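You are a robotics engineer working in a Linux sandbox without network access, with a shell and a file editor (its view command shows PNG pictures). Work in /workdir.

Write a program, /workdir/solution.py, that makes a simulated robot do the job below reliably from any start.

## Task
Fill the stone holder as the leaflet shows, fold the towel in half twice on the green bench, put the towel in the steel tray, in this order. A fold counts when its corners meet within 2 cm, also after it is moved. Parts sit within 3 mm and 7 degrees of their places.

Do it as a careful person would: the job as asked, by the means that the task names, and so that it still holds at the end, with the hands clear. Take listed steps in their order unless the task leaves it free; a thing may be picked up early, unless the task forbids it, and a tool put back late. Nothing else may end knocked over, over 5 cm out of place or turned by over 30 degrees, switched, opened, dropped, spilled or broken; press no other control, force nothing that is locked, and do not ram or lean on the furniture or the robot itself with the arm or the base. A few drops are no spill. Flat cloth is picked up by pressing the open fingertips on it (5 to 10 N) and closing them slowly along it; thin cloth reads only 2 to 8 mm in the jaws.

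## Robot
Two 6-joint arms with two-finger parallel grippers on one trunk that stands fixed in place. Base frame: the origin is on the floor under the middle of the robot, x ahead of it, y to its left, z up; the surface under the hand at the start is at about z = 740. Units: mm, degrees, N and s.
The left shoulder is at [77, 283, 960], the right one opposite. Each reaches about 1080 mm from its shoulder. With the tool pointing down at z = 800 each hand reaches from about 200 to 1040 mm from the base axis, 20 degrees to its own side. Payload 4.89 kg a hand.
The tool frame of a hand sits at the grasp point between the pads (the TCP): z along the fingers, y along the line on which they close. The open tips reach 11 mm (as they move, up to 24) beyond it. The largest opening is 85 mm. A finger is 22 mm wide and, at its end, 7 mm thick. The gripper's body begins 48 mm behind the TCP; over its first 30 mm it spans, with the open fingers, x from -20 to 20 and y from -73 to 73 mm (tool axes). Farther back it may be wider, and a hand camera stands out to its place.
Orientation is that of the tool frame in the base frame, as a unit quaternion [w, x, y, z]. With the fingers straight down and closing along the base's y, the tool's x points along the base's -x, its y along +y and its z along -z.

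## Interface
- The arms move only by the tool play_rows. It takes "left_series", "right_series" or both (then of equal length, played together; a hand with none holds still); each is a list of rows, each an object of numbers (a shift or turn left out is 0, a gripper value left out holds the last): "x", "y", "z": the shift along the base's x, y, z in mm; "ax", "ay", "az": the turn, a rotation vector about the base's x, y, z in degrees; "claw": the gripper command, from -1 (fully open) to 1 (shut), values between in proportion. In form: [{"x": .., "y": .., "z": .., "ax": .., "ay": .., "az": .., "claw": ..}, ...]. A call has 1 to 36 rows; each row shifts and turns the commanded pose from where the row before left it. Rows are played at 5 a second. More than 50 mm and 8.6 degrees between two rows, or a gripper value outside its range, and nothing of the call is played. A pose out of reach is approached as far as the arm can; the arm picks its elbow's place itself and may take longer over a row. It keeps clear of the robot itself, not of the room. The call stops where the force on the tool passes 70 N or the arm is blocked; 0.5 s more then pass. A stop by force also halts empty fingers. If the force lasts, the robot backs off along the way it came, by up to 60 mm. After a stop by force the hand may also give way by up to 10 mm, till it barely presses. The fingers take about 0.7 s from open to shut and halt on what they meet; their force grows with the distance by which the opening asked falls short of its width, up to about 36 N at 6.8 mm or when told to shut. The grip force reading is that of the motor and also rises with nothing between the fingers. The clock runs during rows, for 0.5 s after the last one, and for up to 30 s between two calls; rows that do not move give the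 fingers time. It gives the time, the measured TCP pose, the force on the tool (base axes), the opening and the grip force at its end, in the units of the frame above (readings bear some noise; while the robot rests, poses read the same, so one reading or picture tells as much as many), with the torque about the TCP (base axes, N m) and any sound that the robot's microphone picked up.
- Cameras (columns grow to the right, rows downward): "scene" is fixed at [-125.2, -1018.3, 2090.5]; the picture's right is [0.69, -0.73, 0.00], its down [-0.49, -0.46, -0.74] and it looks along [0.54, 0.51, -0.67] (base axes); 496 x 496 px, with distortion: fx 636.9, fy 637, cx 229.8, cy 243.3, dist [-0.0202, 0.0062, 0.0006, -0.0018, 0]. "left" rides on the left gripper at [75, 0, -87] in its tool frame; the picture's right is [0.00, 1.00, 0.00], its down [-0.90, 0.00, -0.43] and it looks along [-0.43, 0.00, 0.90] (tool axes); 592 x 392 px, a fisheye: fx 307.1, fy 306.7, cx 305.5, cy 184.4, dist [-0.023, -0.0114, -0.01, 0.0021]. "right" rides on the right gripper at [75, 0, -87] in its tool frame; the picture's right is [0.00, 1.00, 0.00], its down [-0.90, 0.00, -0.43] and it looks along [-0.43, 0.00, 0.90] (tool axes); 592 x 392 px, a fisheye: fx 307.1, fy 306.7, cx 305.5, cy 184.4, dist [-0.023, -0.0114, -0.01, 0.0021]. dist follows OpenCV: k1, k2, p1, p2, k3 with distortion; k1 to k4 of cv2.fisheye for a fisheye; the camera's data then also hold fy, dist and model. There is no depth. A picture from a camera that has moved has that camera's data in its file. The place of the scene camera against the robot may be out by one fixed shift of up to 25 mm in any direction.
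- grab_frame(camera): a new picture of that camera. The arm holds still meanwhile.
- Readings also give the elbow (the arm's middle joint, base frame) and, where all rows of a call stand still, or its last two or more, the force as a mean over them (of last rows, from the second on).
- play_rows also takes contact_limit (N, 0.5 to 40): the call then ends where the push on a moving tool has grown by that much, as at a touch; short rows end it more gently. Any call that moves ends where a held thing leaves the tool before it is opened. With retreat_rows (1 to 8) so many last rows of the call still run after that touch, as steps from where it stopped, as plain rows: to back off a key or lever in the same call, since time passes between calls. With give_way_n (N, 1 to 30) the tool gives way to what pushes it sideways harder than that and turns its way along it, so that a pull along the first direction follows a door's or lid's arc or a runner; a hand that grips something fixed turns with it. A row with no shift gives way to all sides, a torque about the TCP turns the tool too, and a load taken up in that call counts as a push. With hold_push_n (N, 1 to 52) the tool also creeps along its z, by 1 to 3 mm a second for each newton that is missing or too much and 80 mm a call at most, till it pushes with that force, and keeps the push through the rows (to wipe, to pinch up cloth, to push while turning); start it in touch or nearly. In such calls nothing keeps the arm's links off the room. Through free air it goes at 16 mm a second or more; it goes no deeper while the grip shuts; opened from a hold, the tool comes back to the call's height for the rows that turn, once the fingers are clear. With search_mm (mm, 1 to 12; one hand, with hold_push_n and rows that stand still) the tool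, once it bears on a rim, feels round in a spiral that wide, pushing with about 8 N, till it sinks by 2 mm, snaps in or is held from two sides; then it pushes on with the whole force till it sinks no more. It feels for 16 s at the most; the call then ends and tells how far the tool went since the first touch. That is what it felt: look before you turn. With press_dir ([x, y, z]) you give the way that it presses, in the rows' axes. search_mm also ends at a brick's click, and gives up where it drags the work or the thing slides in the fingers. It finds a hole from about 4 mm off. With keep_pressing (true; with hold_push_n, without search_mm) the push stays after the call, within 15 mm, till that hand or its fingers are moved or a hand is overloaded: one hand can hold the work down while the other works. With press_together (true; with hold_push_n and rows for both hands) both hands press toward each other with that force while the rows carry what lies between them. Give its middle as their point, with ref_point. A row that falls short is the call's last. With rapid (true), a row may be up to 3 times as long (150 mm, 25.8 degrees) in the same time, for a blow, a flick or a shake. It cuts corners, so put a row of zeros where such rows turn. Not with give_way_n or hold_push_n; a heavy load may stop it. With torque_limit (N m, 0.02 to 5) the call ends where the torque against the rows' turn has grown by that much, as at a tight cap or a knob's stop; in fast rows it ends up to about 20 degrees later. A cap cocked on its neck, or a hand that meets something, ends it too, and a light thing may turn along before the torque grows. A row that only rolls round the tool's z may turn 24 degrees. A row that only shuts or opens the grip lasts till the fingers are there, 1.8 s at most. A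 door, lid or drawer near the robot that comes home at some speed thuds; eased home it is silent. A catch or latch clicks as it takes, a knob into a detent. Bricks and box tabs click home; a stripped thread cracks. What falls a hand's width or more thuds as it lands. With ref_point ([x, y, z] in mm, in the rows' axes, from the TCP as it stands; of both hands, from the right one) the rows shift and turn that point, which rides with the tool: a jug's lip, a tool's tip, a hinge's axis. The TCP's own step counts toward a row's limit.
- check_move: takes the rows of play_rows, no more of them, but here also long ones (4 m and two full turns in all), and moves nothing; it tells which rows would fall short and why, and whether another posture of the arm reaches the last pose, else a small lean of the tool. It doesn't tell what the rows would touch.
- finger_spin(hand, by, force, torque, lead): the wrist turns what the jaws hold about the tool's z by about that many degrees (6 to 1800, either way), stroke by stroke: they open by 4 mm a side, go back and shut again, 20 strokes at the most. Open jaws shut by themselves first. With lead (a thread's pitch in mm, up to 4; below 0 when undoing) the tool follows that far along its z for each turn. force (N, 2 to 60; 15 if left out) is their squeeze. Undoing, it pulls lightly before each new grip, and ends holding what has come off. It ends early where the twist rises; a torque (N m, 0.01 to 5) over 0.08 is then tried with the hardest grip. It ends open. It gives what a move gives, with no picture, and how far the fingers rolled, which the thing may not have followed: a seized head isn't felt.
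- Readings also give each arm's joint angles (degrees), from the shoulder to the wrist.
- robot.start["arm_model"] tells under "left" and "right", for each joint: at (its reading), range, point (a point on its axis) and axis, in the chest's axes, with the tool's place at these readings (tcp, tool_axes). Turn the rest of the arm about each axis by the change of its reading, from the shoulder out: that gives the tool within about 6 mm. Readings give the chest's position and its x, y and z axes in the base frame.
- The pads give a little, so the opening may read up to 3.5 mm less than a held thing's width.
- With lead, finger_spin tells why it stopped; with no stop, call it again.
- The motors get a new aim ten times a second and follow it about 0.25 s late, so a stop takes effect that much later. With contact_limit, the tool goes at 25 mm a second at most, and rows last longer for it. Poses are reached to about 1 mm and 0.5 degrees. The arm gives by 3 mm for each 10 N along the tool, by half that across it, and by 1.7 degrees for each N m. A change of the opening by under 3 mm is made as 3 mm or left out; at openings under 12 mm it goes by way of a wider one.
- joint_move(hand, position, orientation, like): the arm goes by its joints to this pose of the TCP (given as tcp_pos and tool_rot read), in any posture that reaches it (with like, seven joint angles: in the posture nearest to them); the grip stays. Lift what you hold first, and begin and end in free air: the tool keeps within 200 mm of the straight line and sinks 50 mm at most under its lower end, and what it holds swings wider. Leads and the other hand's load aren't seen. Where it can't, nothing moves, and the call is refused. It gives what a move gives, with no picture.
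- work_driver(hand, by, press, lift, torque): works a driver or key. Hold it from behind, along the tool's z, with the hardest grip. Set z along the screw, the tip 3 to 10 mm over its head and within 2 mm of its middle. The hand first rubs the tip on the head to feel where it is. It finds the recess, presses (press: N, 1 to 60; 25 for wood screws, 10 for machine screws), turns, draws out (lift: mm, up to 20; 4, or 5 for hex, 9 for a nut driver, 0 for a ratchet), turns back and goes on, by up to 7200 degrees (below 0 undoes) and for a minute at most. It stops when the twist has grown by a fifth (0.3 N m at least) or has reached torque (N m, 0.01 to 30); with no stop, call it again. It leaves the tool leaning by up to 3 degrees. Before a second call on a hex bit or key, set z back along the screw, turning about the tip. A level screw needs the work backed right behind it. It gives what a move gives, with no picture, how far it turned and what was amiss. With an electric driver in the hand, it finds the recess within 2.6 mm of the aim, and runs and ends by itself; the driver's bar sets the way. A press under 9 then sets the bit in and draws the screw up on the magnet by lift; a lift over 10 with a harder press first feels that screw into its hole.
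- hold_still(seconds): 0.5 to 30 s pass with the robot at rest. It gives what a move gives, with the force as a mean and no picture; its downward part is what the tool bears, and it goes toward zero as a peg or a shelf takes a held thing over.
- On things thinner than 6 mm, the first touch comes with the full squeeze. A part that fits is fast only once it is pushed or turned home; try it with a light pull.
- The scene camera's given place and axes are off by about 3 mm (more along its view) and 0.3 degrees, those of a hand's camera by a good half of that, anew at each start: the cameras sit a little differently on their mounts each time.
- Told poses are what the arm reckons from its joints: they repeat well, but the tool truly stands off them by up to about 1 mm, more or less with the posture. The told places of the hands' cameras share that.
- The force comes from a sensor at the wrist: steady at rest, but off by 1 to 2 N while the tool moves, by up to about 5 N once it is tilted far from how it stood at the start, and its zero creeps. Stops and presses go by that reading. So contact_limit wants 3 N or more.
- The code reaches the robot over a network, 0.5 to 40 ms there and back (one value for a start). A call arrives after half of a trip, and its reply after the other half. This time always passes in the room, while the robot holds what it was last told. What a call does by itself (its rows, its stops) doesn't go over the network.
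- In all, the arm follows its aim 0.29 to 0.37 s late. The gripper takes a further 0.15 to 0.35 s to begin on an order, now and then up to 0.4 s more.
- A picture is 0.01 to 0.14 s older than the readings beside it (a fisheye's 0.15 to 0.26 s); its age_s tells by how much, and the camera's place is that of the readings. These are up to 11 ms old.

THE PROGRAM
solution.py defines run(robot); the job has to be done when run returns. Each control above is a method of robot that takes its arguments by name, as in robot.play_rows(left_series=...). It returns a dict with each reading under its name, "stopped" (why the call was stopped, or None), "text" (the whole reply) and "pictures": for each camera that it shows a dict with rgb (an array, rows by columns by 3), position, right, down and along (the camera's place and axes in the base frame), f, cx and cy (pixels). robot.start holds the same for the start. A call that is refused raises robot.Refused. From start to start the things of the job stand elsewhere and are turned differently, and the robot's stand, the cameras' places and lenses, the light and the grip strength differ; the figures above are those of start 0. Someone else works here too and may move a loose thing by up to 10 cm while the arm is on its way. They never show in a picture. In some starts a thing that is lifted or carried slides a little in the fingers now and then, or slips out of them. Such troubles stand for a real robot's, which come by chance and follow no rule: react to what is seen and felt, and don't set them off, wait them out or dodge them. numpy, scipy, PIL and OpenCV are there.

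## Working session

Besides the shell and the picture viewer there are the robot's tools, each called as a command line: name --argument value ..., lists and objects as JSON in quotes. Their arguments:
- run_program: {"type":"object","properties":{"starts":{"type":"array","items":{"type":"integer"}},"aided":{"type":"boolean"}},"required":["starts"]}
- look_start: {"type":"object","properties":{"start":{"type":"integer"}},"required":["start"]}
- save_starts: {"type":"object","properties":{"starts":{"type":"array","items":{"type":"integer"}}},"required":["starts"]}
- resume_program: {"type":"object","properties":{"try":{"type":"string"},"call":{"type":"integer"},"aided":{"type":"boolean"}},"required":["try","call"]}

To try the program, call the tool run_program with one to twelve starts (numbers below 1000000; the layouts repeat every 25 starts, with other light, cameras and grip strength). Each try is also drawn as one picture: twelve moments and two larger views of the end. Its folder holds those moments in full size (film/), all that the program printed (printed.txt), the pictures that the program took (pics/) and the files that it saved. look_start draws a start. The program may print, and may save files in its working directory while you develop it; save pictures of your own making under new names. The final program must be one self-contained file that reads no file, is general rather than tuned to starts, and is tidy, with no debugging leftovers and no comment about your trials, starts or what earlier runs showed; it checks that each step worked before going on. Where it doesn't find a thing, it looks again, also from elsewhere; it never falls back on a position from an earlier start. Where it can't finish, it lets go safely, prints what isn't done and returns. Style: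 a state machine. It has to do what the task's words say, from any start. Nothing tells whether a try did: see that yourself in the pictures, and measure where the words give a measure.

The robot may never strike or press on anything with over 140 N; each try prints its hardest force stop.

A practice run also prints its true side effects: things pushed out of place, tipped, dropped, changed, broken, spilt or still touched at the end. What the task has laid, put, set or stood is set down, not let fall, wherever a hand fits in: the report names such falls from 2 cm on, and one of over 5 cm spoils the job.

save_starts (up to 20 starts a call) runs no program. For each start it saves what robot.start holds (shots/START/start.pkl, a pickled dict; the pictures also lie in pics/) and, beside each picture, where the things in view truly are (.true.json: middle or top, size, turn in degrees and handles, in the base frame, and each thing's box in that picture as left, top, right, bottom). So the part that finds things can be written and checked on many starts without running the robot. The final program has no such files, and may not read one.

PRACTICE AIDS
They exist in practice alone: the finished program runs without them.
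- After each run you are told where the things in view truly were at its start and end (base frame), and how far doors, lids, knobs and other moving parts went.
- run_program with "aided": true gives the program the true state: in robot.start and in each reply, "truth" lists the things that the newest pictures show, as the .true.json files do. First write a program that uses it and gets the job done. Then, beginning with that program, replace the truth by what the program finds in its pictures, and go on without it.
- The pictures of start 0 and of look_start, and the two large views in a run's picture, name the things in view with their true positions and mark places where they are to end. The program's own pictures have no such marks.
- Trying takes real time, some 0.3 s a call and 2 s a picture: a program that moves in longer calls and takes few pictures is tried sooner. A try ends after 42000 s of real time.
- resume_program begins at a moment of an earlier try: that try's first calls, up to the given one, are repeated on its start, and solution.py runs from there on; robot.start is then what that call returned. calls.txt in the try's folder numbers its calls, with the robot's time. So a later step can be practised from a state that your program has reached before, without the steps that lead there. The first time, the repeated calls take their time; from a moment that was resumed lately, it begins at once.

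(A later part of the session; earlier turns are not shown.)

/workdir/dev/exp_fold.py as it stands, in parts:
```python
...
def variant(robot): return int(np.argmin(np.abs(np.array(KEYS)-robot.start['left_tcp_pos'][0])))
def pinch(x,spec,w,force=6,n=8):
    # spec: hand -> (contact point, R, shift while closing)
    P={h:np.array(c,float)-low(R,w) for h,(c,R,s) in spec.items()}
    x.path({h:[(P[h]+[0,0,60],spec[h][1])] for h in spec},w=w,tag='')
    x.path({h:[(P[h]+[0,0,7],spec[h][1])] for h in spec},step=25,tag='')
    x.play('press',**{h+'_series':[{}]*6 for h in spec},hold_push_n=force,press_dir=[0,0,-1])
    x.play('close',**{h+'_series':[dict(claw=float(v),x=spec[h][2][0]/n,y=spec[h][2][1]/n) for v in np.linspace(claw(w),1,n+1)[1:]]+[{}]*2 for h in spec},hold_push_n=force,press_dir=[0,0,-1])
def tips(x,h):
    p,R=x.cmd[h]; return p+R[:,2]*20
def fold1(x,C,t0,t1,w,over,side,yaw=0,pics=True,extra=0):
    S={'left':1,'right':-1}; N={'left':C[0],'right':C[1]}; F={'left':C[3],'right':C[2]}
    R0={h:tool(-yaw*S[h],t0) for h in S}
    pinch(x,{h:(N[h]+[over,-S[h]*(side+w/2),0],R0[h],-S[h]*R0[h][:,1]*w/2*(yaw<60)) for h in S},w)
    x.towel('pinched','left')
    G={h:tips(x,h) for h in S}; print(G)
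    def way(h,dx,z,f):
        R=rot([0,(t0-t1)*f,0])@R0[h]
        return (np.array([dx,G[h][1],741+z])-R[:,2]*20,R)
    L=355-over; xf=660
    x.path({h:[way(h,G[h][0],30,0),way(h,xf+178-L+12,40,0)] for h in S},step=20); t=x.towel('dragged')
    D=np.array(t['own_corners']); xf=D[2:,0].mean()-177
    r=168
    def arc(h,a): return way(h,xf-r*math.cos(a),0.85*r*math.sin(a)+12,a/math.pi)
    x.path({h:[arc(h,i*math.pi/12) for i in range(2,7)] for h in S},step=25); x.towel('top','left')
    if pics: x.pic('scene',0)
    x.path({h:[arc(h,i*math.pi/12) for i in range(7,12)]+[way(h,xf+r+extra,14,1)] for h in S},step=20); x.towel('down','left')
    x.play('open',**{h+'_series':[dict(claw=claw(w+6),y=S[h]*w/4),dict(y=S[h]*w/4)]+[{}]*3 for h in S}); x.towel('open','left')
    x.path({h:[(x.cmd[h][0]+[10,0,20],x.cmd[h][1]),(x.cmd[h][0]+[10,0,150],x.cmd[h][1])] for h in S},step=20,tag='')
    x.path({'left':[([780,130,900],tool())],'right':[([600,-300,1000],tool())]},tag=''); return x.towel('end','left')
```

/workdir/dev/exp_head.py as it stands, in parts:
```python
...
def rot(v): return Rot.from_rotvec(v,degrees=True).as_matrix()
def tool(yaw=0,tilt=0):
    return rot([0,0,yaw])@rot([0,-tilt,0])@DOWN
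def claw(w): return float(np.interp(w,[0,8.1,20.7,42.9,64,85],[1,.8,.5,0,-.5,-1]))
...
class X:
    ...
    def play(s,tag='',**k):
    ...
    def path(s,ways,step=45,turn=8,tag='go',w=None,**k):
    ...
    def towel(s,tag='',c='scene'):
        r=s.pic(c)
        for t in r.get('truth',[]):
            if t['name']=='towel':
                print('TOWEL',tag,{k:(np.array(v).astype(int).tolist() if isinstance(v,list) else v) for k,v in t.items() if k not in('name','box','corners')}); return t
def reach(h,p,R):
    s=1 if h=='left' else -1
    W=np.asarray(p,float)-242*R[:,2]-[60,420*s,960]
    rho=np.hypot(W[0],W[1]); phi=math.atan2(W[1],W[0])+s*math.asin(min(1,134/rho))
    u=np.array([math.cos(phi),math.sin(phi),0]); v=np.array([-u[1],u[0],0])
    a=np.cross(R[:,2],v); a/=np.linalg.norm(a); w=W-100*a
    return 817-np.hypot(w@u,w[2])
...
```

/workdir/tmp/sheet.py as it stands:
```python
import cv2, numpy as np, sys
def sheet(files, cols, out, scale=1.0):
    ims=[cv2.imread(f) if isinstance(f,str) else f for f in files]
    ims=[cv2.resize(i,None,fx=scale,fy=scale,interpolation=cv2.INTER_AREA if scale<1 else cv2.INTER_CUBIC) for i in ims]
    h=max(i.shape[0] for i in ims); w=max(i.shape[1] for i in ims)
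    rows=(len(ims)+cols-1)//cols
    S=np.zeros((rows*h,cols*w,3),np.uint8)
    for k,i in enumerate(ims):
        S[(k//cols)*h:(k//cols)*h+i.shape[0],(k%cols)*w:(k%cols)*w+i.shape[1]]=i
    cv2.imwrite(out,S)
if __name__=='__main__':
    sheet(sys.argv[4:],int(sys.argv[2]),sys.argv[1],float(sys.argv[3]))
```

run_program --starts '[6,31,56,81]' --aided true

```text
start 6: the program ran to its end; ended at 29 s after 18 calls; force stops 0; side effects: none; picture: runs/008_start6/film.png
truly, at the start (base frame, mm): coarse water stone middle [720.0, -101.0, 765.0], turned -85.0 degrees; medium water stone middle [722.0, -172.0, 765.0], turned -106.0 degrees; fine water stone middle [773.0, -241.0, 765.0], turned -79.0 degrees; leather strop middle [753.0, -305.0, 763.0], turned -100.0 degrees; long slip stone middle [829.0, -379.0, 762.0], turned 56.0 degrees; short slip stone middle [682.0, -367.0, 762.0], turned -128.0 degrees; rubbing stone middle [699.0, 555.0, 767.0], turned 157.0 degrees; polishing bar middle [706.0, 342.0, 770.0], turned 109.0 degrees; honing oil flask middle [745.0, 397.0, 790.0], turned 76.0 degrees; towel middle [855.0, 130.0, 742.0], its own corners [[678.0, 286.0, 741.0], [678.0, -26.0, 741.0], [1033.0, -25.0, 741.0], [1033.0, 286.0, 742.0]], 96% lying open; green bench top [985.0, 130.0, 740.0], turned -90.0 degrees; cloth tray top [934.0, 474.0, 744.0], turned -68.0 degrees
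truly, at the end (base frame, mm): coarse water stone middle [720.0, -101.0, 765.0], turned -85.0 degrees; medium water stone middle [722.0, -172.0, 765.0], turned -106.0 degrees; fine water stone middle [773.0, -241.0, 765.0], turned -79.0 degrees; leather strop middle [753.0, -305.0, 763.0], turned -100.0 degrees; long slip stone middle [829.0, -379.0, 762.0], turned 56.0 degrees; short slip stone middle [682.0, -367.0, 762.0], turned -128.0 degrees; rubbing stone middle [699.0, 555.0, 767.0], turned 157.0 degrees; polishing bar middle [706.0, 342.0, 770.0], turned 109.0 degrees; honing oil flask middle [745.0, 397.0, 790.0], turned 76.0 degrees; towel middle [774.0, 126.0, 743.0], its own corners [[806.0, 267.0, 750.0], [828.0, -7.0, 779.0], [841.0, -38.0, 741.0], [862.0, 278.0, 742.0]], 46% lying open; green bench top [985.0, 130.0, 740.0], turned -90.0 degrees; cloth tray top [934.0, 474.0, 744.0], turned -68.0 degrees; steel tray middle [934.0, 474.0, 751.0], turned -68.0 degrees
TOWEL start {'centre': [855, 130, 742], 'top_z': 759.0, 'own_corners': [[678, 286, 741], [678, -26, 741], [1033, -25, 741], [1033, 286, 742]], 'lies_open': 0.96}
{'t0': 60, 't1': 0, 'w': 30, 'over': 14, 'side': 0}
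press l [677.  270.9 762. ] [ -0.4 -60.3   0.2] w 30.9 g 0.3 F [2.4, 0.6, 7.9]  t 6.0
press r [677.2 -11.4 764.1] [ -0.1 -60.1  -0.1] w 30.3 g 0.0 F [2.4, 1.7, 1.6]  t 6.0
close l [677.2 255.9 762.2] [  0.  -60.4   0. ] w 2.1 g 30.0 F [2.1, 1.2, 6.9]  t 8.6
close r [677.4   4.  762.9] [ -0.1 -59.9  -0.2] w 2.1 g 26.0 F [2.8, 0.3, 4.4]  t 8.6
TOWEL pinched {'centre': [855, 130, 742], 'top_z': 758.0, 'own_corners': [[679, 257, 741], [681, 3, 741], [1031, -29, 741], [1032, 287, 742]], 'lies_open': 0.94}
{'left': array([694.59228918, 255.9       , 752.32537206]), 'right': array([694.70324076,   3.92536253, 752.87042931])}
go l [491.3 255.5 788.4] [  0.1 -59.6  -0.1] w 2.1 g 30.7 F [3.0, -0.1, 0.2]  t 12.1
go r [491.4   4.  789.9] [  0.1 -59.9   0.2] w 2.1 g 25.8 F [2.6, 1.6, 1.1]  t 12.1
TOWEL dragged {'centre': [665, 128, 741], 'top_z': 780.0, 'own_corners': [[493, 257, 767], [495, 3, 767], [841, -33, 741], [844, 284, 742]], 'lies_open': 0.94}
go l [654.6 256.  910.3] [  0.  -29.5  -0.2] w 2.1 g 30.5 F [1.5, -0.2, 0.2]  t 15.3
go r [655.8   3.5 911.5] [  0.3 -29.9   0. ] w 2.1 g 26.5 F [1.2, 0.9, 0.3]  t 15.3
TOWEL top {'centre': [711, 128, 779], 'top_z': 902.0, 'own_corners': [[645, 257, 891], [646, 3, 891], [841, -33, 741], [844, 284, 742]], 'lies_open': 0.58}
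go l [832.8 255.6 772.5] [-0.2  0.2 -0.3] w 2.1 g 30.3 F [-0.7, -0.5, 1.7]  t 19.8
go r [833.3   3.5 774.6] [ 0.3 -0.1  0.1] w 2.1 g 25.7 F [-0.7, 0.9, 4.1]  t 19.8
TOWEL down {'centre': [773, 129, 744], 'top_z': 774.0, 'own_corners': [[815, 257, 761], [814, 3, 763], [843, -32, 741], [857, 283, 742]], 'lies_open': 0.46}
open l [833.5 271.  772. ] [ 0.1  0.7 -0.2] w 36.0 g 0.0 F [0.3, -0.3, 0.4]  t 22.1
open r [833.3 -11.2 773.7] [ 0.3 -0.1  0.1] w 36.0 g 0.0 F [0.1, 0.5, -0.3]  t 22.1
TOWEL open {'centre': [774, 126, 743], 'top_z': 772.0, 'own_corners': [[806, 267, 750], [813, -7, 764], [841, -38, 741], [862, 278, 742]], 'lies_open': 0.46}
TOWEL end {'centre': [774, 126, 743], 'top_z': 779.0, 'own_corners': [[806, 267, 750], [828, -7, 779], [841, -38, 741], [862, 278, 742]], 'lies_open': 0.46}

start 31: the program ran to its end; ended at 30 s after 18 calls; force stops 0; side effects: none; picture: runs/008_start31/film.png
truly, at the start (base frame, mm): coarse water stone middle [720.0, -101.0, 765.0], turned -85.0 degrees; medium water stone middle [722.0, -172.0, 765.0], turned -106.0 degrees; fine water stone middle [773.0, -241.0, 765.0], turned -79.0 degrees; leather strop middle [753.0, -305.0, 763.0], turned -100.0 degrees; long slip stone middle [829.0, -379.0, 762.0], turned 56.0 degrees; short slip stone middle [682.0, -367.0, 762.0], turned -128.0 degrees; rubbing stone middle [699.0, 555.0, 767.0], turned 157.0 degrees; polishing bar middle [706.0, 342.0, 770.0], turned 109.0 degrees; honing oil flask middle [745.0, 397.0, 790.0], turned 76.0 degrees; towel middle [855.0, 130.0, 742.0], its own corners [[678.0, 286.0, 741.0], [678.0, -26.0, 741.0], [1033.0, -25.0, 741.0], [1033.0, 286.0, 742.0]], 96% lying open; green bench top [985.0, 130.0, 740.0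], turned -90.0 degrees; cloth tray top [934.0, 474.0, 744.0], turned -68.0 degrees; steel tray middle [934.0, 474.0, 751.0], turned -68.0 degrees
truly, at the end (base frame, mm): coarse water stone middle [720.0, -101.0, 765.0], turned -85.0 degrees; medium water stone middle [722.0, -172.0, 765.0], turned -106.0 degrees; fine water stone middle [773.0, -241.0, 765.0], turned -79.0 degrees; leather strop middle [753.0, -305.0, 763.0], turned -100.0 degrees; long slip stone middle [829.0, -379.0, 762.0], turned 56.0 degrees; short slip stone middle [682.0, -367.0, 762.0], turned -128.0 degrees; rubbing stone middle [699.0, 555.0, 767.0], turned 157.0 degrees; polishing bar middle [706.0, 342.0, 770.0], turned 109.0 degrees; honing oil flask middle [745.0, 397.0, 790.0], turned 76.0 degrees; towel middle [764.0, 132.0, 743.0], its own corners [[808.0, 274.0, 751.0], [822.0, -9.0, 764.0], [836.0, -24.0, 741.0], [836.0, 290.0, 741.0]], 45% lying open; green bench top [985.0, 130.0, 740.0], turned -90.0 degrees; cloth tray top [934.0, 474.0, 744.0], turned -68.0 degrees; steel tray middle [934.0, 474.0, 751.0], turned -68.0 degrees
TOWEL start {'centre': [855, 130, 742], 'top_z': 759.0, 'own_corners': [[678, 286, 741], [678, -26, 741], [1033, -25, 741], [1033, 286, 742]], 'lies_open': 0.96}
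{'t0': 45, 't1': 0, 'w': 20, 'over': 10, 'side': 0}
press l [678.6 276.  766.5] [  0.  -45.3   0. ] w 20.3 g 0.1 F [-0.1, 1.5, 6.4]  t 6.2
press r [678.4 -16.3 765.6] [  0.1 -45.5   0. ] w 20.7 g 0.0 F [-1.6, -1.3, 6.2]  t 6.2
close l [678.5 266.3 766.7] [  0.  -45.   -0.1] w 2.1 g 27.9 F [-0.4, 2.2, 5.8]  t 8.9
close r [679.   -7.2 765.3] [  0.1 -45.2  -0.2] w 8.0 g 15.1 F [-0.8, -0.9, 5.5]  t 8.9
TOWEL pinched {'centre': [851, 130, 742], 'top_z': 754.0, 'own_corners': [[686, 266, 740], [681, -7, 740], [1030, -27, 741], [1026, 290, 742]], 'lies_open': 0.96}
{'left': array([692.64908653, 266.28468714, 752.56482699]), 'right': array([693.18601347,  -7.19379622, 751.20188015])}
go l [490.4 266.5 792.8] [  0.  -44.8  -0.1] w 2.1 g 27.6 F [0.4, -0.1, -0.5]  t 12.4
go r [491.2  -6.7 791.9] [ -0.1 -44.9   0.1] w 1.5 g 28.0 F [-0.6, 1.5, -0.1]  t 12.4
TOWEL dragged {'centre': [660, 132, 744], 'top_z': 777.0, 'own_corners': [[498, 267, 766], [498, -7, 766], [840, -24, 741], [834, 294, 742]], 'lies_open': 0.94}
go l [652.2 265.8 912. ] [  0.  -22.6   0.2] w 2.1 g 28.0 F [0.4, -0.6, -0.2]  t 15.7
go r [652.4  -6.7 911.4] [  0.  -22.3   0.2] w 1.5 g 27.9 F [-0.7, 0.6, 0.0]  t 15.7
TOWEL top {'centre': [701, 133, 780], 'top_z': 896.0, 'own_corners': [[649, 266, 885], [648, -8, 885], [835, -23, 741], [833, 293, 742]], 'lies_open': 0.54}
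go l [827.5 266.  774.3] [ 0.  -0.3  0.3] w 2.1 g 27.9 F [-1.3, -0.5, 6.3]  t 20.3
go r [827.6  -6.5 773.5] [0.2 0.  0.1] w 1.5 g 27.8 F [-0.6, 0.3, 3.9]  t 20.3
TOWEL down {'centre': [763, 133, 743], 'top_z': 760.0, 'own_corners': [[814, 266, 750], [814, -7, 750], [837, -22, 741], [836, 292, 741]], 'lies_open': 0.45}
open l [827.2 276.  771.6] [0.2 0.1 0.3] w 26.0 g 0.1 F [0.4, 0.0, 0.3]  t 22.6
open r [827.8 -17.  771.1] [0.2 0.  0.1] w 26.8 g 0.0 F [-0.4, -0.2, 0.6]  t 22.6
TOWEL open {'centre': [764, 132, 743], 'top_z': 768.0, 'own_corners': [[806, 271, 745], [810, -10, 747], [836, -24, 741], [836, 290, 741]], 'lies_open': 0.45}
TOWEL end {'centre': [764, 132, 743], 'top_z': 774.0, 'own_corners': [[808, 274, 751], [822, -9, 764], [836, -24, 741], [836, 290, 741]], 'lies_open': 0.45}

start 56: the program ran to its end; ended at 28 s after 18 calls; force stops 0; side effects: none; picture: runs/008_start56/film.png
truly, at the start (base frame, mm): coarse water stone middle [720.0, -101.0, 765.0], turned -85.0 degrees; medium water stone middle [722.0, -172.0, 765.0], turned -106.0 degrees; fine water stone middle [773.0, -241.0, 765.0], turned -79.0 degrees; leather strop middle [753.0, -305.0, 763.0], turned -100.0 degrees; long slip stone middle [829.0, -379.0, 762.0], turned 56.0 degrees; short slip stone middle [682.0, -367.0, 762.0], turned -128.0 degrees; rubbing stone middle [699.0, 555.0, 767.0], turned 157.0 degrees; polishing bar middle [706.0, 342.0, 770.0], turned 109.0 degrees; honing oil flask middle [745.0, 397.0, 790.0], turned 76.0 degrees; towel middle [855.0, 130.0, 742.0], its own corners [[678.0, 286.0, 741.0], [678.0, -26.0, 741.0], [1033.0, -25.0, 741.0], [1033.0, 286.0, 742.0]], 96% lying open; green bench top [985.0, 130.0, 740.0], turned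 -90.0 degrees; cloth tray top [934.0, 474.0, 744.0], turned -68.0 degrees
truly, at the end (base frame, mm): coarse water stone middle [720.0, -101.0, 765.0], turned -85.0 degrees; medium water stone middle [722.0, -172.0, 765.0], turned -106.0 degrees; fine water stone middle [773.0, -241.0, 765.0], turned -79.0 degrees; leather strop middle [753.0, -305.0, 763.0], turned -100.0 degrees; long slip stone middle [829.0, -379.0, 762.0], turned 56.0 degrees; short slip stone middle [682.0, -367.0, 762.0], turned -128.0 degrees; rubbing stone middle [699.0, 555.0, 767.0], turned 157.0 degrees; polishing bar middle [703.0, 360.0, 770.0], turned 105.0 degrees; honing oil flask middle [745.0, 397.0, 790.0], turned 76.0 degrees; towel middle [849.0, 127.0, 742.0], its own corners [[676.0, 286.0, 741.0], [668.0, -23.0, 741.0], [1018.0, -38.0, 741.0], [1032.0, 280.0, 742.0]], 96% lying open; green bench top [985.0, 130.0, 740.0], turned -90.0 degrees; cloth tray top [934.0, 474.0, 744.0], turned -68.0 degrees; steel tray middle [934.0, 474.0, 751.0], turned -68.0 degrees
TOWEL start {'centre': [855, 130, 742], 'top_z': 759.0, 'own_corners': [[678, 286, 741], [678, -26, 741], [1033, -25, 741], [1033, 286, 742]], 'lies_open': 0.96}
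{'t0': 45, 't1': 0, 'w': 26, 'over': 20, 'side': 2, 'yaw': 45}
press l [692.2 276.5 772.7] [-17.  -42.8 -43. ] w 26.2 g 0.4 F [-0.8, -0.6, 5.2]  t 6.1
press r [691.2 -17.3 765.8] [ 17.7 -43.   42.4] w 26.2 g 0.1 F [-3.6, -1.3, 7.4]  t 6.1
close l [683.8 268.2 765.6] [-17.9 -43.2 -42.8] w 0.0 g 31.1 F [-1.3, 0.7, 7.4]  t 8.8
close r [683.2  -8.5 766.2] [ 17.5 -43.2  42.5] w 1.0 g 0.2 F [-0.4, -1.8, 6.0]  t 8.8
TOWEL pinched {'centre': [849, 127, 742], 'top_z': 760.0, 'own_corners': [[676, 285, 741], [679, -19, 751], [1018, -38, 741], [1032, 280, 742]], 'lies_open': 0.95}
{'left': array([693.88175596, 258.08145485, 751.60095572]), 'right': array([693.36923975,   1.49226224, 752.17355147])}
go l [504.  267.6 791.4] [-17.4 -42.4 -42.4] w 0.0 g 31.1 F [-0.2, 0.4, -1.2]  t 12.1
go r [504.8  -8.2 791.7] [ 17.7 -42.3  42.8] w 0.0 g 31.5 F [-2.2, -1.1, -0.2]  t 12.1
TOWEL dragged {'centre': [849, 127, 742], 'top_z': 759.0, 'own_corners': [[676, 286, 741], [668, -23, 741], [1018, -38, 741], [1032, 280, 742]], 'lies_open': 0.96}
go l [843.5 267.4 909. ] [-25.1 -20.8 -37.7] w 0.0 g 30.9 F [-0.4, 0.8, -0.9]  t 16.6
go r [843.5  -8.3 909.6] [ 25.4 -20.7  37.8] w 0.0 g 31.5 F [-1.1, -0.6, 0.1]  t 16.6
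TOWEL top {'centre': [849, 127, 742], 'top_z': 759.0, 'own_corners': [[676, 286, 741], [668, -23, 741], [1018, -38, 741], [1032, 280, 742]], 'lies_open': 0.96}
go l [953.6 267.8 875. ] [-27.8 -11.2 -35.1] w 0.0 g 31.6 F [0.2, 1.2, 0.1]  t 19.5
go r [943.   -8.9 881.6] [ 28.2 -12.6  35.8] w 0.0 g 31.4 F [-1.7, -0.4, 1.4]  t 19.5
TOWEL down {'centre': [849, 127, 742], 'top_z': 759.0, 'own_corners': [[676, 286, 741], [668, -23, 741], [1018, -38, 741], [1032, 280, 742]], 'lies_open': 0.96}
open l [954.5 280.4 875.2] [-27.8 -11.3 -35.2] w 31.8 g 0.1 F [-0.2, 0.7, -0.6]  t 21.8
open r [942.4 -21.5 882.4] [ 28.2 -12.7  35.4] w 31.8 g 0.1 F [-1.1, -0.5, 0.8]  t 21.8
TOWEL open {'centre': [849, 127, 742], 'top_z': 759.0, 'own_corners': [[676, 286, 741], [668, -23, 741], [1018, -38, 741], [1032, 280, 742]], 'lies_open': 0.96}
TOWEL end {'centre': [849, 127, 742], 'top_z': 759.0, 'own_corners': [[676, 286, 741], [668, -23, 741], [1018, -38, 741], [1032, 280, 742]], 'lies_open': 0.96}

start 81: the program ran to its end; ended at 29 s after 18 calls; force stops 0; side effects: none; picture: runs/008_start81/film.png
truly, at the start (base frame, mm): coarse water stone middle [720.0, -101.0, 765.0], turned -85.0 degrees; medium water stone middle [722.0, -172.0, 765.0], turned -106.0 degrees; fine water stone middle [773.0, -241.0, 765.0], turned -79.0 degrees; leather strop middle [753.0, -305.0, 763.0], turned -100.0 degrees; long slip stone middle [829.0, -379.0, 762.0], turned 56.0 degrees; short slip stone middle [682.0, -367.0, 762.0], turned -128.0 degrees; rubbing stone middle [699.0, 555.0, 767.0], turned 157.0 degrees; polishing bar middle [706.0, 342.0, 770.0], turned 109.0 degrees; honing oil flask middle [745.0, 397.0, 790.0], turned 76.0 degrees; towel middle [855.0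, 130.0, 742.0], its own corners [[678.0, 286.0, 741.0], [678.0, -26.0, 741.0], [1033.0, -25.0, 741.0], [1033.0, 286.0, 742.0]], 96% lying open; green bench top [985.0, 130.0, 740.0], turned -90.0 degrees; cloth tray top [934.0, 474.0, 744.0], turned -68.0 degrees
truly, at the end (base frame, mm): coarse water stone middle [720.0, -101.0, 765.0], turned -85.0 degrees; medium water stone middle [722.0, -172.0, 765.0], turned -106.0 degrees; fine water stone middle [773.0, -241.0, 765.0], turned -79.0 degrees; leather strop middle [753.0, -305.0, 763.0], turned -100.0 degrees; long slip stone middle [829.0, -379.0, 762.0], turned 56.0 degrees; short slip stone middle [682.0, -367.0, 762.0], turned -128.0 degrees; rubbing stone middle [699.0, 555.0, 767.0], turned 157.0 degrees; polishing bar middle [706.0, 342.0, 770.0], turned 109.0 degrees; honing oil flask middle [745.0, 397.0, 790.0], turned 76.0 degrees; towel middle [766.0, 126.0, 743.0], its own corners [[810.0, 277.0, 744.0], [801.0, -12.0, 753.0], [837.0, -35.0, 741.0], [840.0, 282.0, 741.0]], 45% lying open; green bench top [985.0, 130.0, 740.0], turned -90.0 degrees; cloth tray top [934.0, 474.0, 744.0], turned -68.0 degrees; steel tray middle [934.0, 474.0, 751.0], turned -68.0 degrees
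TOWEL start {'centre': [855, 130, 742], 'top_z': 759.0, 'own_corners': [[678, 286, 741], [678, -26, 741], [1033, -25, 741], [1033, 286, 742]], 'lies_open': 0.96}
{'t0': 30, 't1': 0, 'w': 20, 'over': 8, 'side': 6}
press l [682.9 270.2 768.1] [  0.1 -30.1   0.1] w 20.7 g 0.2 F [-0.5, -0.6, 1.8]  t 6.1
press r [683.1  -9.9 767.3] [ -0.1 -30.2   0.1] w 21.2 g 0.7 F [-2.7, -1.9, 7.3]  t 6.1
close l [683.2 260.8 767.7] [ -0.1 -30.2   0.2] w 6.0 g 23.1 F [-0.2, 1.3, 6.7]  t 8.8
close r [684.   -1.  769.1] [ -0.2 -30.2  -0.1] w 2.0 g 20.2 F [-0.7, -2.8, 5.2]  t 8.8
TOWEL pinched {'centre': [854, 129, 742], 'top_z': 757.0, 'own_corners': [[680, 263, 740], [680, -7, 740], [1032, -29, 741], [1033, 286, 742]], 'lies_open': 0.95}
{'left': array([693.24783597, 260.78217915, 750.40720743]), 'right': array([694.04767578,  -1.08770261, 751.80732757])}
go l [493.1 260.7 795.2] [  0.  -29.8  -0.2] w 1.5 g 36.5 F [-0.2, -0.7, 1.0]  t 12.6
go r [ 4.918e+02 -5.000e-01  7.934e+02] [ -0.1 -29.9   0. ] w 2.0 g 20.5 F [-0.2, -0.9, -0.6]  t 12.6
TOWEL dragged {'centre': [660, 127, 741], 'top_z': 778.0, 'own_corners': [[490, 262, 767], [487, -1, 762], [835, -35, 741], [841, 282, 742]], 'lies_open': 0.95}
go l [656.1 260.4 912.7] [  0.  -15.1  -0.2] w 1.5 g 36.7 F [-0.1, -0.6, 0.8]  t 16.0
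go r [ 6.549e+02 -7.000e-01  9.106e+02] [  0.2 -15.1   0. ] w 2.0 g 20.3 F [-0.9, -0.7, -0.4]  t 16.0
TOWEL top {'centre': [706, 126, 779], 'top_z': 896.0, 'own_corners': [[646, 261, 886], [642, -1, 881], [836, -34, 741], [841, 281, 742]], 'lies_open': 0.56}
go l [829.3 260.5 772.9] [ 0.1  0.1 -0.1] w 1.5 g 37.0 F [0.1, -0.3, 4.0]  t 20.5
go r [ 8.284e+02 -2.000e-01  7.715e+02] [ 0.5 -0.1  0. ] w 2.0 g 20.4 F [-0.1, 0.0, 3.2]  t 20.5
TOWEL down {'centre': [766, 126, 743], 'top_z': 758.0, 'own_corners': [[812, 261, 750], [808, -1, 747], [837, -34, 741], [840, 281, 741]], 'lies_open': 0.45}
open l [829.1 270.4 772.3] [ 0.1  0.1 -0.1] w 26.9 g 0.1 F [0.3, -0.4, 0.3]  t 22.8
open r [828.2 -10.3 770.7] [0.  0.2 0. ] w 26.0 g 0.1 F [0.0, 0.2, 0.3]  t 22.8
TOWEL open {'centre': [766, 126, 743], 'top_z': 763.0, 'own_corners': [[810, 277, 744], [815, -10, 763], [836, -36, 742], [840, 282, 741]], 'lies_open': 0.45}
TOWEL end {'centre': [766, 126, 743], 'top_z': 763.0, 'own_corners': [[810, 277, 744], [801, -12, 753], [837, -35, 741], [840, 282, 741]], 'lies_open': 0.45}
```

```bash
cd /workdir; for d in $(ls -d runs/* | tail -4); do echo $d; grep -v "^go" $d/printed.txt | cut -c1-170; done
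```

```text
runs/008_start31
TOWEL start {'centre': [855, 130, 742], 'top_z': 759.0, 'own_corners': [[678, 286, 741], [678, -26, 741], [1033, -25, 741], [1033, 286, 742]], 'lies_open': 0.96}
{'t0': 45, 't1': 0, 'w': 20, 'over': 10, 'side': 0}
press l [678.6 276.  766.5] [  0.  -45.3   0. ] w 20.3 g 0.1 F [-0.1, 1.5, 6.4]  t 6.2
press r [678.4 -16.3 765.6] [  0.1 -45.5   0. ] w 20.7 g 0.0 F [-1.6, -1.3, 6.2]  t 6.2
close l [678.5 266.3 766.7] [  0.  -45.   -0.1] w 2.1 g 27.9 F [-0.4, 2.2, 5.8]  t 8.9
close r [679.   -7.2 765.3] [  0.1 -45.2  -0.2] w 8.0 g 15.1 F [-0.8, -0.9, 5.5]  t 8.9
TOWEL pinched {'centre': [851, 130, 742], 'top_z': 754.0, 'own_corners': [[686, 266, 740], [681, -7, 740], [1030, -27, 741], [1026, 290, 742]], 'lies_open': 0.96}
{'left': array([692.64908653, 266.28468714, 752.56482699]), 'right': array([693.18601347,  -7.19379622, 751.20188015])}
TOWEL dragged {'centre': [660, 132, 744], 'top_z': 777.0, 'own_corners': [[498, 267, 766], [498, -7, 766], [840, -24, 741], [834, 294, 742]], 'lies_open': 0.94}
TOWEL top {'centre': [701, 133, 780], 'top_z': 896.0, 'own_corners': [[649, 266, 885], [648, -8, 885], [835, -23, 741], [833, 293, 742]], 'lies_open': 0.54}
TOWEL down {'centre': [763, 133, 743], 'top_z': 760.0, 'own_corners': [[814, 266, 750], [814, -7, 750], [837, -22, 741], [836, 292, 741]], 'lies_open': 0.45}
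open l [827.2 276.  771.6] [0.2 0.1 0.3] w 26.0 g 0.1 F [0.4, 0.0, 0.3]  t 22.6
open r [827.8 -17.  771.1] [0.2 0.  0.1] w 26.8 g 0.0 F [-0.4, -0.2, 0.6]  t 22.6
TOWEL open {'centre': [764, 132, 743], 'top_z': 768.0, 'own_corners': [[806, 271, 745], [810, -10, 747], [836, -24, 741], [836, 290, 741]], 'lies_open': 0.45}
TOWEL end {'centre': [764, 132, 743], 'top_z': 774.0, 'own_corners': [[808, 274, 751], [822, -9, 764], [836, -24, 741], [836, 290, 741]], 'lies_open': 0.45}
runs/008_start56
TOWEL start {'centre': [855, 130, 742], 'top_z': 759.0, 'own_corners': [[678, 286, 741], [678, -26, 741], [1033, -25, 741], [1033, 286, 742]], 'lies_open': 0.96}
{'t0': 45, 't1': 0, 'w': 26, 'over': 20, 'side': 2, 'yaw': 45}
press l [692.2 276.5 772.7] [-17.  -42.8 -43. ] w 26.2 g 0.4 F [-0.8, -0.6, 5.2]  t 6.1
press r [691.2 -17.3 765.8] [ 17.7 -43.   42.4] w 26.2 g 0.1 F [-3.6, -1.3, 7.4]  t 6.1
close l [683.8 268.2 765.6] [-17.9 -43.2 -42.8] w 0.0 g 31.1 F [-1.3, 0.7, 7.4]  t 8.8
close r [683.2  -8.5 766.2] [ 17.5 -43.2  42.5] w 1.0 g 0.2 F [-0.4, -1.8, 6.0]  t 8.8
TOWEL pinched {'centre': [849, 127, 742], 'top_z': 760.0, 'own_corners': [[676, 285, 741], [679, -19, 751], [1018, -38, 741], [1032, 280, 742]], 'lies_open': 0.95}
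{'left': array([693.88175596, 258.08145485, 751.60095572]), 'right': array([693.36923975,   1.49226224, 752.17355147])}
TOWEL dragged {'centre': [849, 127, 742], 'top_z': 759.0, 'own_corners': [[676, 286, 741], [668, -23, 741], [1018, -38, 741], [1032, 280, 742]], 'lies_open': 0.96}
TOWEL top {'centre': [849, 127, 742], 'top_z': 759.0, 'own_corners': [[676, 286, 741], [668, -23, 741], [1018, -38, 741], [1032, 280, 742]], 'lies_open': 0.96}
TOWEL down {'centre': [849, 127, 742], 'top_z': 759.0, 'own_corners': [[676, 286, 741], [668, -23, 741], [1018, -38, 741], [1032, 280, 742]], 'lies_open': 0.96}
open l [954.5 280.4 875.2] [-27.8 -11.3 -35.2] w 31.8 g 0.1 F [-0.2, 0.7, -0.6]  t 21.8
open r [942.4 -21.5 882.4] [ 28.2 -12.7  35.4] w 31.8 g 0.1 F [-1.1, -0.5, 0.8]  t 21.8
TOWEL open {'centre': [849, 127, 742], 'top_z': 759.0, 'own_corners': [[676, 286, 741], [668, -23, 741], [1018, -38, 741], [1032, 280, 742]], 'lies_open': 0.96}
TOWEL end {'centre': [849, 127, 742], 'top_z': 759.0, 'own_corners': [[676, 286, 741], [668, -23, 741], [1018, -38, 741], [1032, 280, 742]], 'lies_open': 0.96}
runs/008_start6
TOWEL start {'centre': [855, 130, 742], 'top_z': 759.0, 'own_corners': [[678, 286, 741], [678, -26, 741], [1033, -25, 741], [1033, 286, 742]], 'lies_open': 0.96}
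{'t0': 60, 't1': 0, 'w': 30, 'over': 14, 'side': 0}
press l [677.  270.9 762. ] [ -0.4 -60.3   0.2] w 30.9 g 0.3 F [2.4, 0.6, 7.9]  t 6.0
press r [677.2 -11.4 764.1] [ -0.1 -60.1  -0.1] w 30.3 g 0.0 F [2.4, 1.7, 1.6]  t 6.0
close l [677.2 255.9 762.2] [  0.  -60.4   0. ] w 2.1 g 30.0 F [2.1, 1.2, 6.9]  t 8.6
close r [677.4   4.  762.9] [ -0.1 -59.9  -0.2] w 2.1 g 26.0 F [2.8, 0.3, 4.4]  t 8.6
TOWEL pinched {'centre': [855, 130, 742], 'top_z': 758.0, 'own_corners': [[679, 257, 741], [681, 3, 741], [1031, -29, 741], [1032, 287, 742]], 'lies_open': 0.94}
{'left': array([694.59228918, 255.9       , 752.32537206]), 'right': array([694.70324076,   3.92536253, 752.87042931])}
TOWEL dragged {'centre': [665, 128, 741], 'top_z': 780.0, 'own_corners': [[493, 257, 767], [495, 3, 767], [841, -33, 741], [844, 284, 742]], 'lies_open': 0.94}
TOWEL top {'centre': [711, 128, 779], 'top_z': 902.0, 'own_corners': [[645, 257, 891], [646, 3, 891], [841, -33, 741], [844, 284, 742]], 'lies_open': 0.58}
TOWEL down {'centre': [773, 129, 744], 'top_z': 774.0, 'own_corners': [[815, 257, 761], [814, 3, 763], [843, -32, 741], [857, 283, 742]], 'lies_open': 0.46}
open l [833.5 271.  772. ] [ 0.1  0.7 -0.2] w 36.0 g 0.0 F [0.3, -0.3, 0.4]  t 22.1
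open r [833.3 -11.2 773.7] [ 0.3 -0.1  0.1] w 36.0 g 0.0 F [0.1, 0.5, -0.3]  t 22.1
TOWEL open {'centre': [774, 126, 743], 'top_z': 772.0, 'own_corners': [[806, 267, 750], [813, -7, 764], [841, -38, 741], [862, 278, 742]], 'lies_open': 0.46}
TOWEL end {'centre': [774, 126, 743], 'top_z': 779.0, 'own_corners': [[806, 267, 750], [828, -7, 779], [841, -38, 741], [862, 278, 742]], 'lies_open': 0.46}
runs/008_start81
TOWEL start {'centre': [855, 130, 742], 'top_z': 759.0, 'own_corners': [[678, 286, 741], [678, -26, 741], [1033, -25, 741], [1033, 286, 742]], 'lies_open': 0.96}
{'t0': 30, 't1': 0, 'w': 20, 'over': 8, 'side': 6}
press l [682.9 270.2 768.1] [  0.1 -30.1   0.1] w 20.7 g 0.2 F [-0.5, -0.6, 1.8]  t 6.1
press r [683.1  -9.9 767.3] [ -0.1 -30.2   0.1] w 21.2 g 0.7 F [-2.7, -1.9, 7.3]  t 6.1
close l [683.2 260.8 767.7] [ -0.1 -30.2   0.2] w 6.0 g 23.1 F [-0.2, 1.3, 6.7]  t 8.8
close r [684.   -1.  769.1] [ -0.2 -30.2  -0.1] w 2.0 g 20.2 F [-0.7, -2.8, 5.2]  t 8.8
TOWEL pinched {'centre': [854, 129, 742], 'top_z': 757.0, 'own_corners': [[680, 263, 740], [680, -7, 740], [1032, -29, 741], [1033, 286, 742]], 'lies_open': 0.95}
{'left': array([693.24783597, 260.78217915, 750.40720743]), 'right': array([694.04767578,  -1.08770261, 751.80732757])}
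TOWEL dragged {'centre': [660, 127, 741], 'top_z': 778.0, 'own_corners': [[490, 262, 767], [487, -1, 762], [835, -35, 741], [841, 282, 742]], 'lies_open': 0.95}
TOWEL top {'centre': [706, 126, 779], 'top_z': 896.0, 'own_corners': [[646, 261, 886], [642, -1, 881], [836, -34, 741], [841, 281, 742]], 'lies_open': 0.56}
TOWEL down {'centre': [766, 126, 743], 'top_z': 758.0, 'own_corners': [[812, 261, 750], [808, -1, 747], [837, -34, 741], [840, 281, 741]], 'lies_open': 0.45}
open l [829.1 270.4 772.3] [ 0.1  0.1 -0.1] w 26.9 g 0.1 F [0.3, -0.4, 0.3]  t 22.8
open r [828.2 -10.3 770.7] [0.  0.2 0. ] w 26.0 g 0.1 F [0.0, 0.2, 0.3]  t 22.8
TOWEL open {'centre': [766, 126, 743], 'top_z': 763.0, 'own_corners': [[810, 277, 744], [815, -10, 763], [836, -36, 742], [840, 282, 741]], 'lies_open': 0.45}
TOWEL end {'centre': [766, 126, 743], 'top_z': 763.0, 'own_corners': [[810, 277, 744], [801, -12, 753], [837, -35, 741], [840, 282, 741]], 'lies_open': 0.45}
```

```bash
cd /workdir
python3 tmp/sheet.py tmp/s5.png 4 0.8 $(for s in 6 31 81; do ls runs/008_start$s/pics/*left.png | tail -n 4; done)
```

```text
(no output)
```

View /workdir/tmp/s5.png

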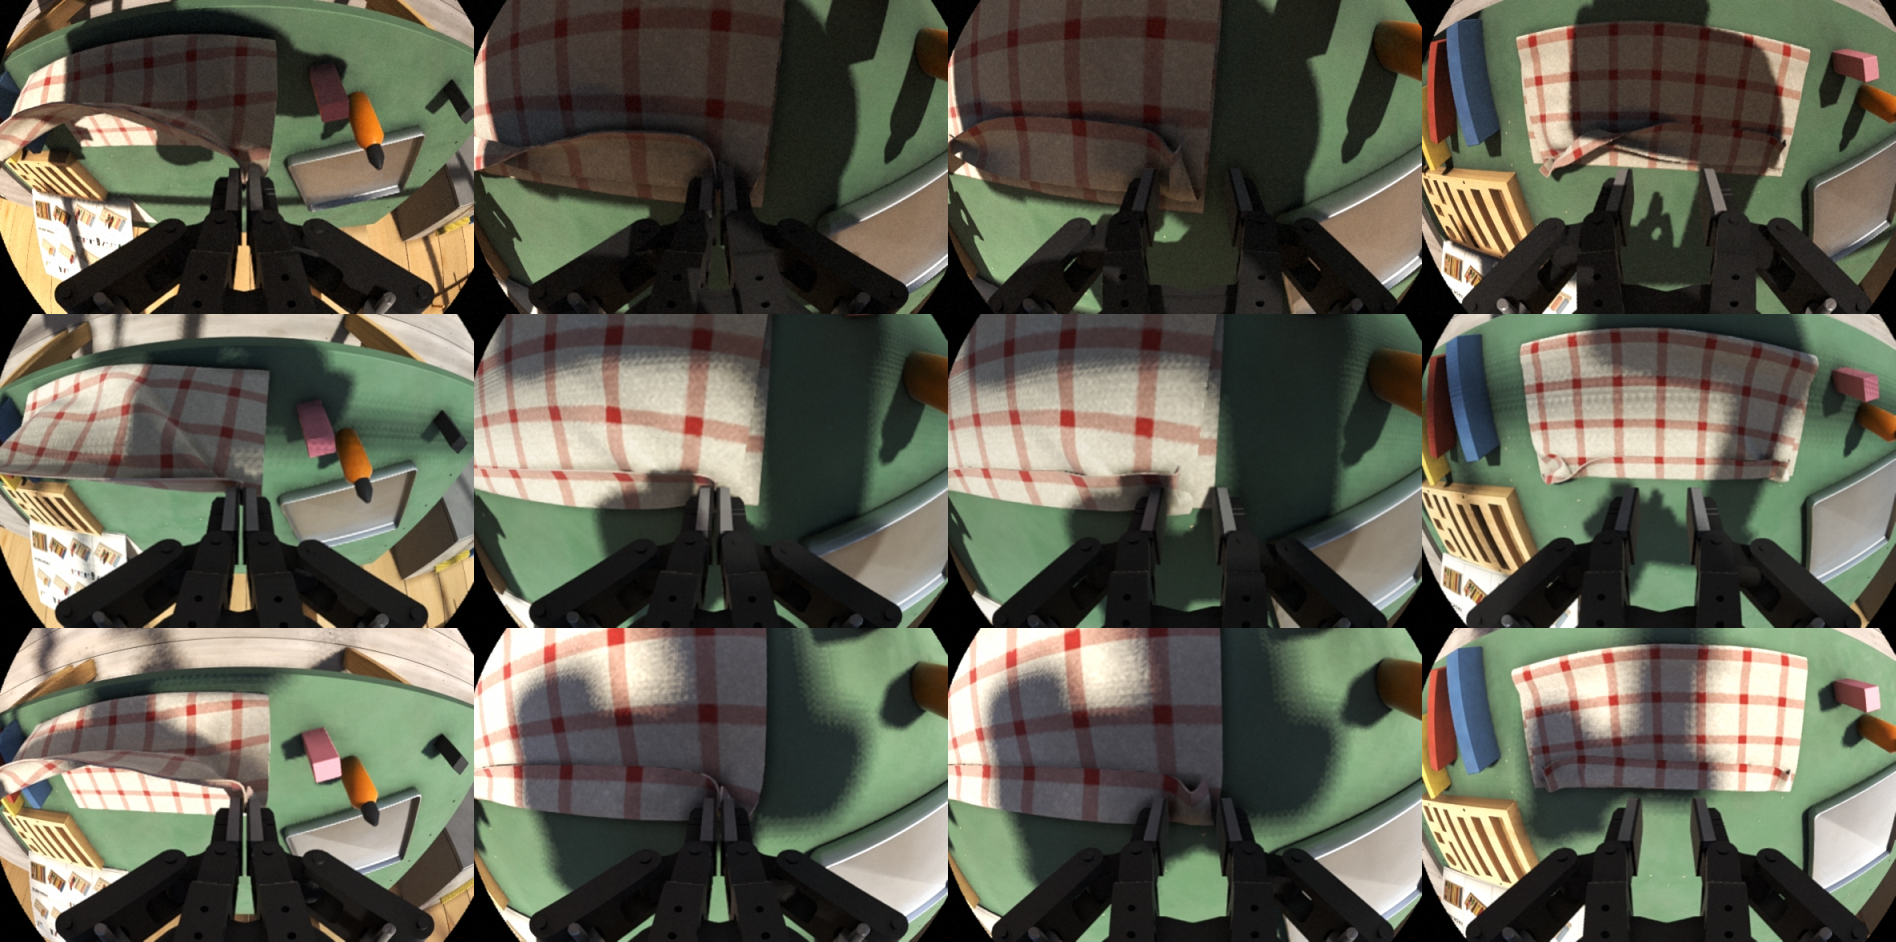

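```bash
cd /workdir; python3 - <<'E'
s=open('dev/exp_head.py').read()
s=s.replace("def q2R","_f=open('log.txt','w')\n_p=print\ndef print(*a): _p(*a,file=_f,flush=True)\ndef q2R",1)
open('dev/exp_head.py','w').write(s)
s=open('dev/exp_fold.py').read()
s=s[:s.index('def fold1')]+'''
def fold1(x,C,t0,t1,w,over,side,yaw=0,spin=0,rel=12,end=0,keep='inner',peak=110):
    S={'left':1,'right':-1}; N={'left':C[0],'right':C[1]}
    R0={h:tool(-yaw*S[h],t0) for h in S}
    inward={h:-S[h]*R0[h][:,1]*np.sign(1 if yaw<1 else -1) for h in S}
    if yaw>1: inward={h:R0[h][:,1]*np.sign(R0[h][0,1]) for h in S}
    pinch(x,{h:(N[h]+[over,-S[h]*side,0],R0[h],inward[h]*w/2*(keep=='inner')) for h in S},w)
    x.towel('pinched','left')
    G={h:tips(x,h) for h in S}; print(G)
    def way(h,dx,z,f):
        R=rot([0,0,-S[h]*spin*f])@rot([0,(t0-t1)*f,0])@R0[h]
        return (np.array([dx,G[h][1],741+z])-R[:,2]*20,R)
    xf=665; L=355
    x.path({h:[way(h,G[h][0],30,0),way(h,xf+178-L+12,40,0)] for h in S},step=25,tag=''); t=x.towel('dragged')
    D=np.array(t['own_corners']); xe=D[2:,0].mean(); xf=xe-177
    x.path({h:[way(h,xf-110,peak*.8,.2),way(h,xf,peak,.6),way(h,xe-50,rel+25,1),way(h,xe+end,rel+6,1)] for h in S},step=20); x.towel('down','left')
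    x.play('open',**{h+'_series':[dict(claw=claw(w+10))]+[{}]*3 for h in S}); x.towel('open','left')
    x.path({h:[(x.cmd[h][0]+[15,0,20],x.cmd[h][1]),(x.cmd[h][0]+[15,0,150],x.cmd[h][1])] for h in S},step=20,tag='')
    x.path({'left':[([780,130,900],tool())],'right':[([600,-300,1000],tool())]},tag=''); return x.towel('end','left')
'''
open('dev/exp_fold.py','w').write(s)
E
cat dev/exp_head.py dev/exp_fold.py > solution.py; cat >> solution.py <<'E'
def run(robot):
    x=X(robot); t=x.towel('start'); C=np.array(t['own_corners'])
    v=[dict(t0=0,t1=0,w=20,over=7,side=10,yaw=90,end=-10),
       dict(t0=60,t1=0,w=20,over=5,side=10,rel=18,end=-5),
       dict(t0=45,t1=0,w=20,over=8,side=10,spin=90,end=-5),
       dict(t0=0,t1=0,w=30,over=8,side=8,yaw=45.0,end=-10),
       dict(t0=0,t1=0,w=30,over=12,side=10,yaw=90,end=-15),
       dict(t0=60,t1=-10,w=20,over=8,side=10,rel=25,end=-10)][variant(robot)]
    print(v); fold1(x,C,**v)
E
```

```text
(no output)
```

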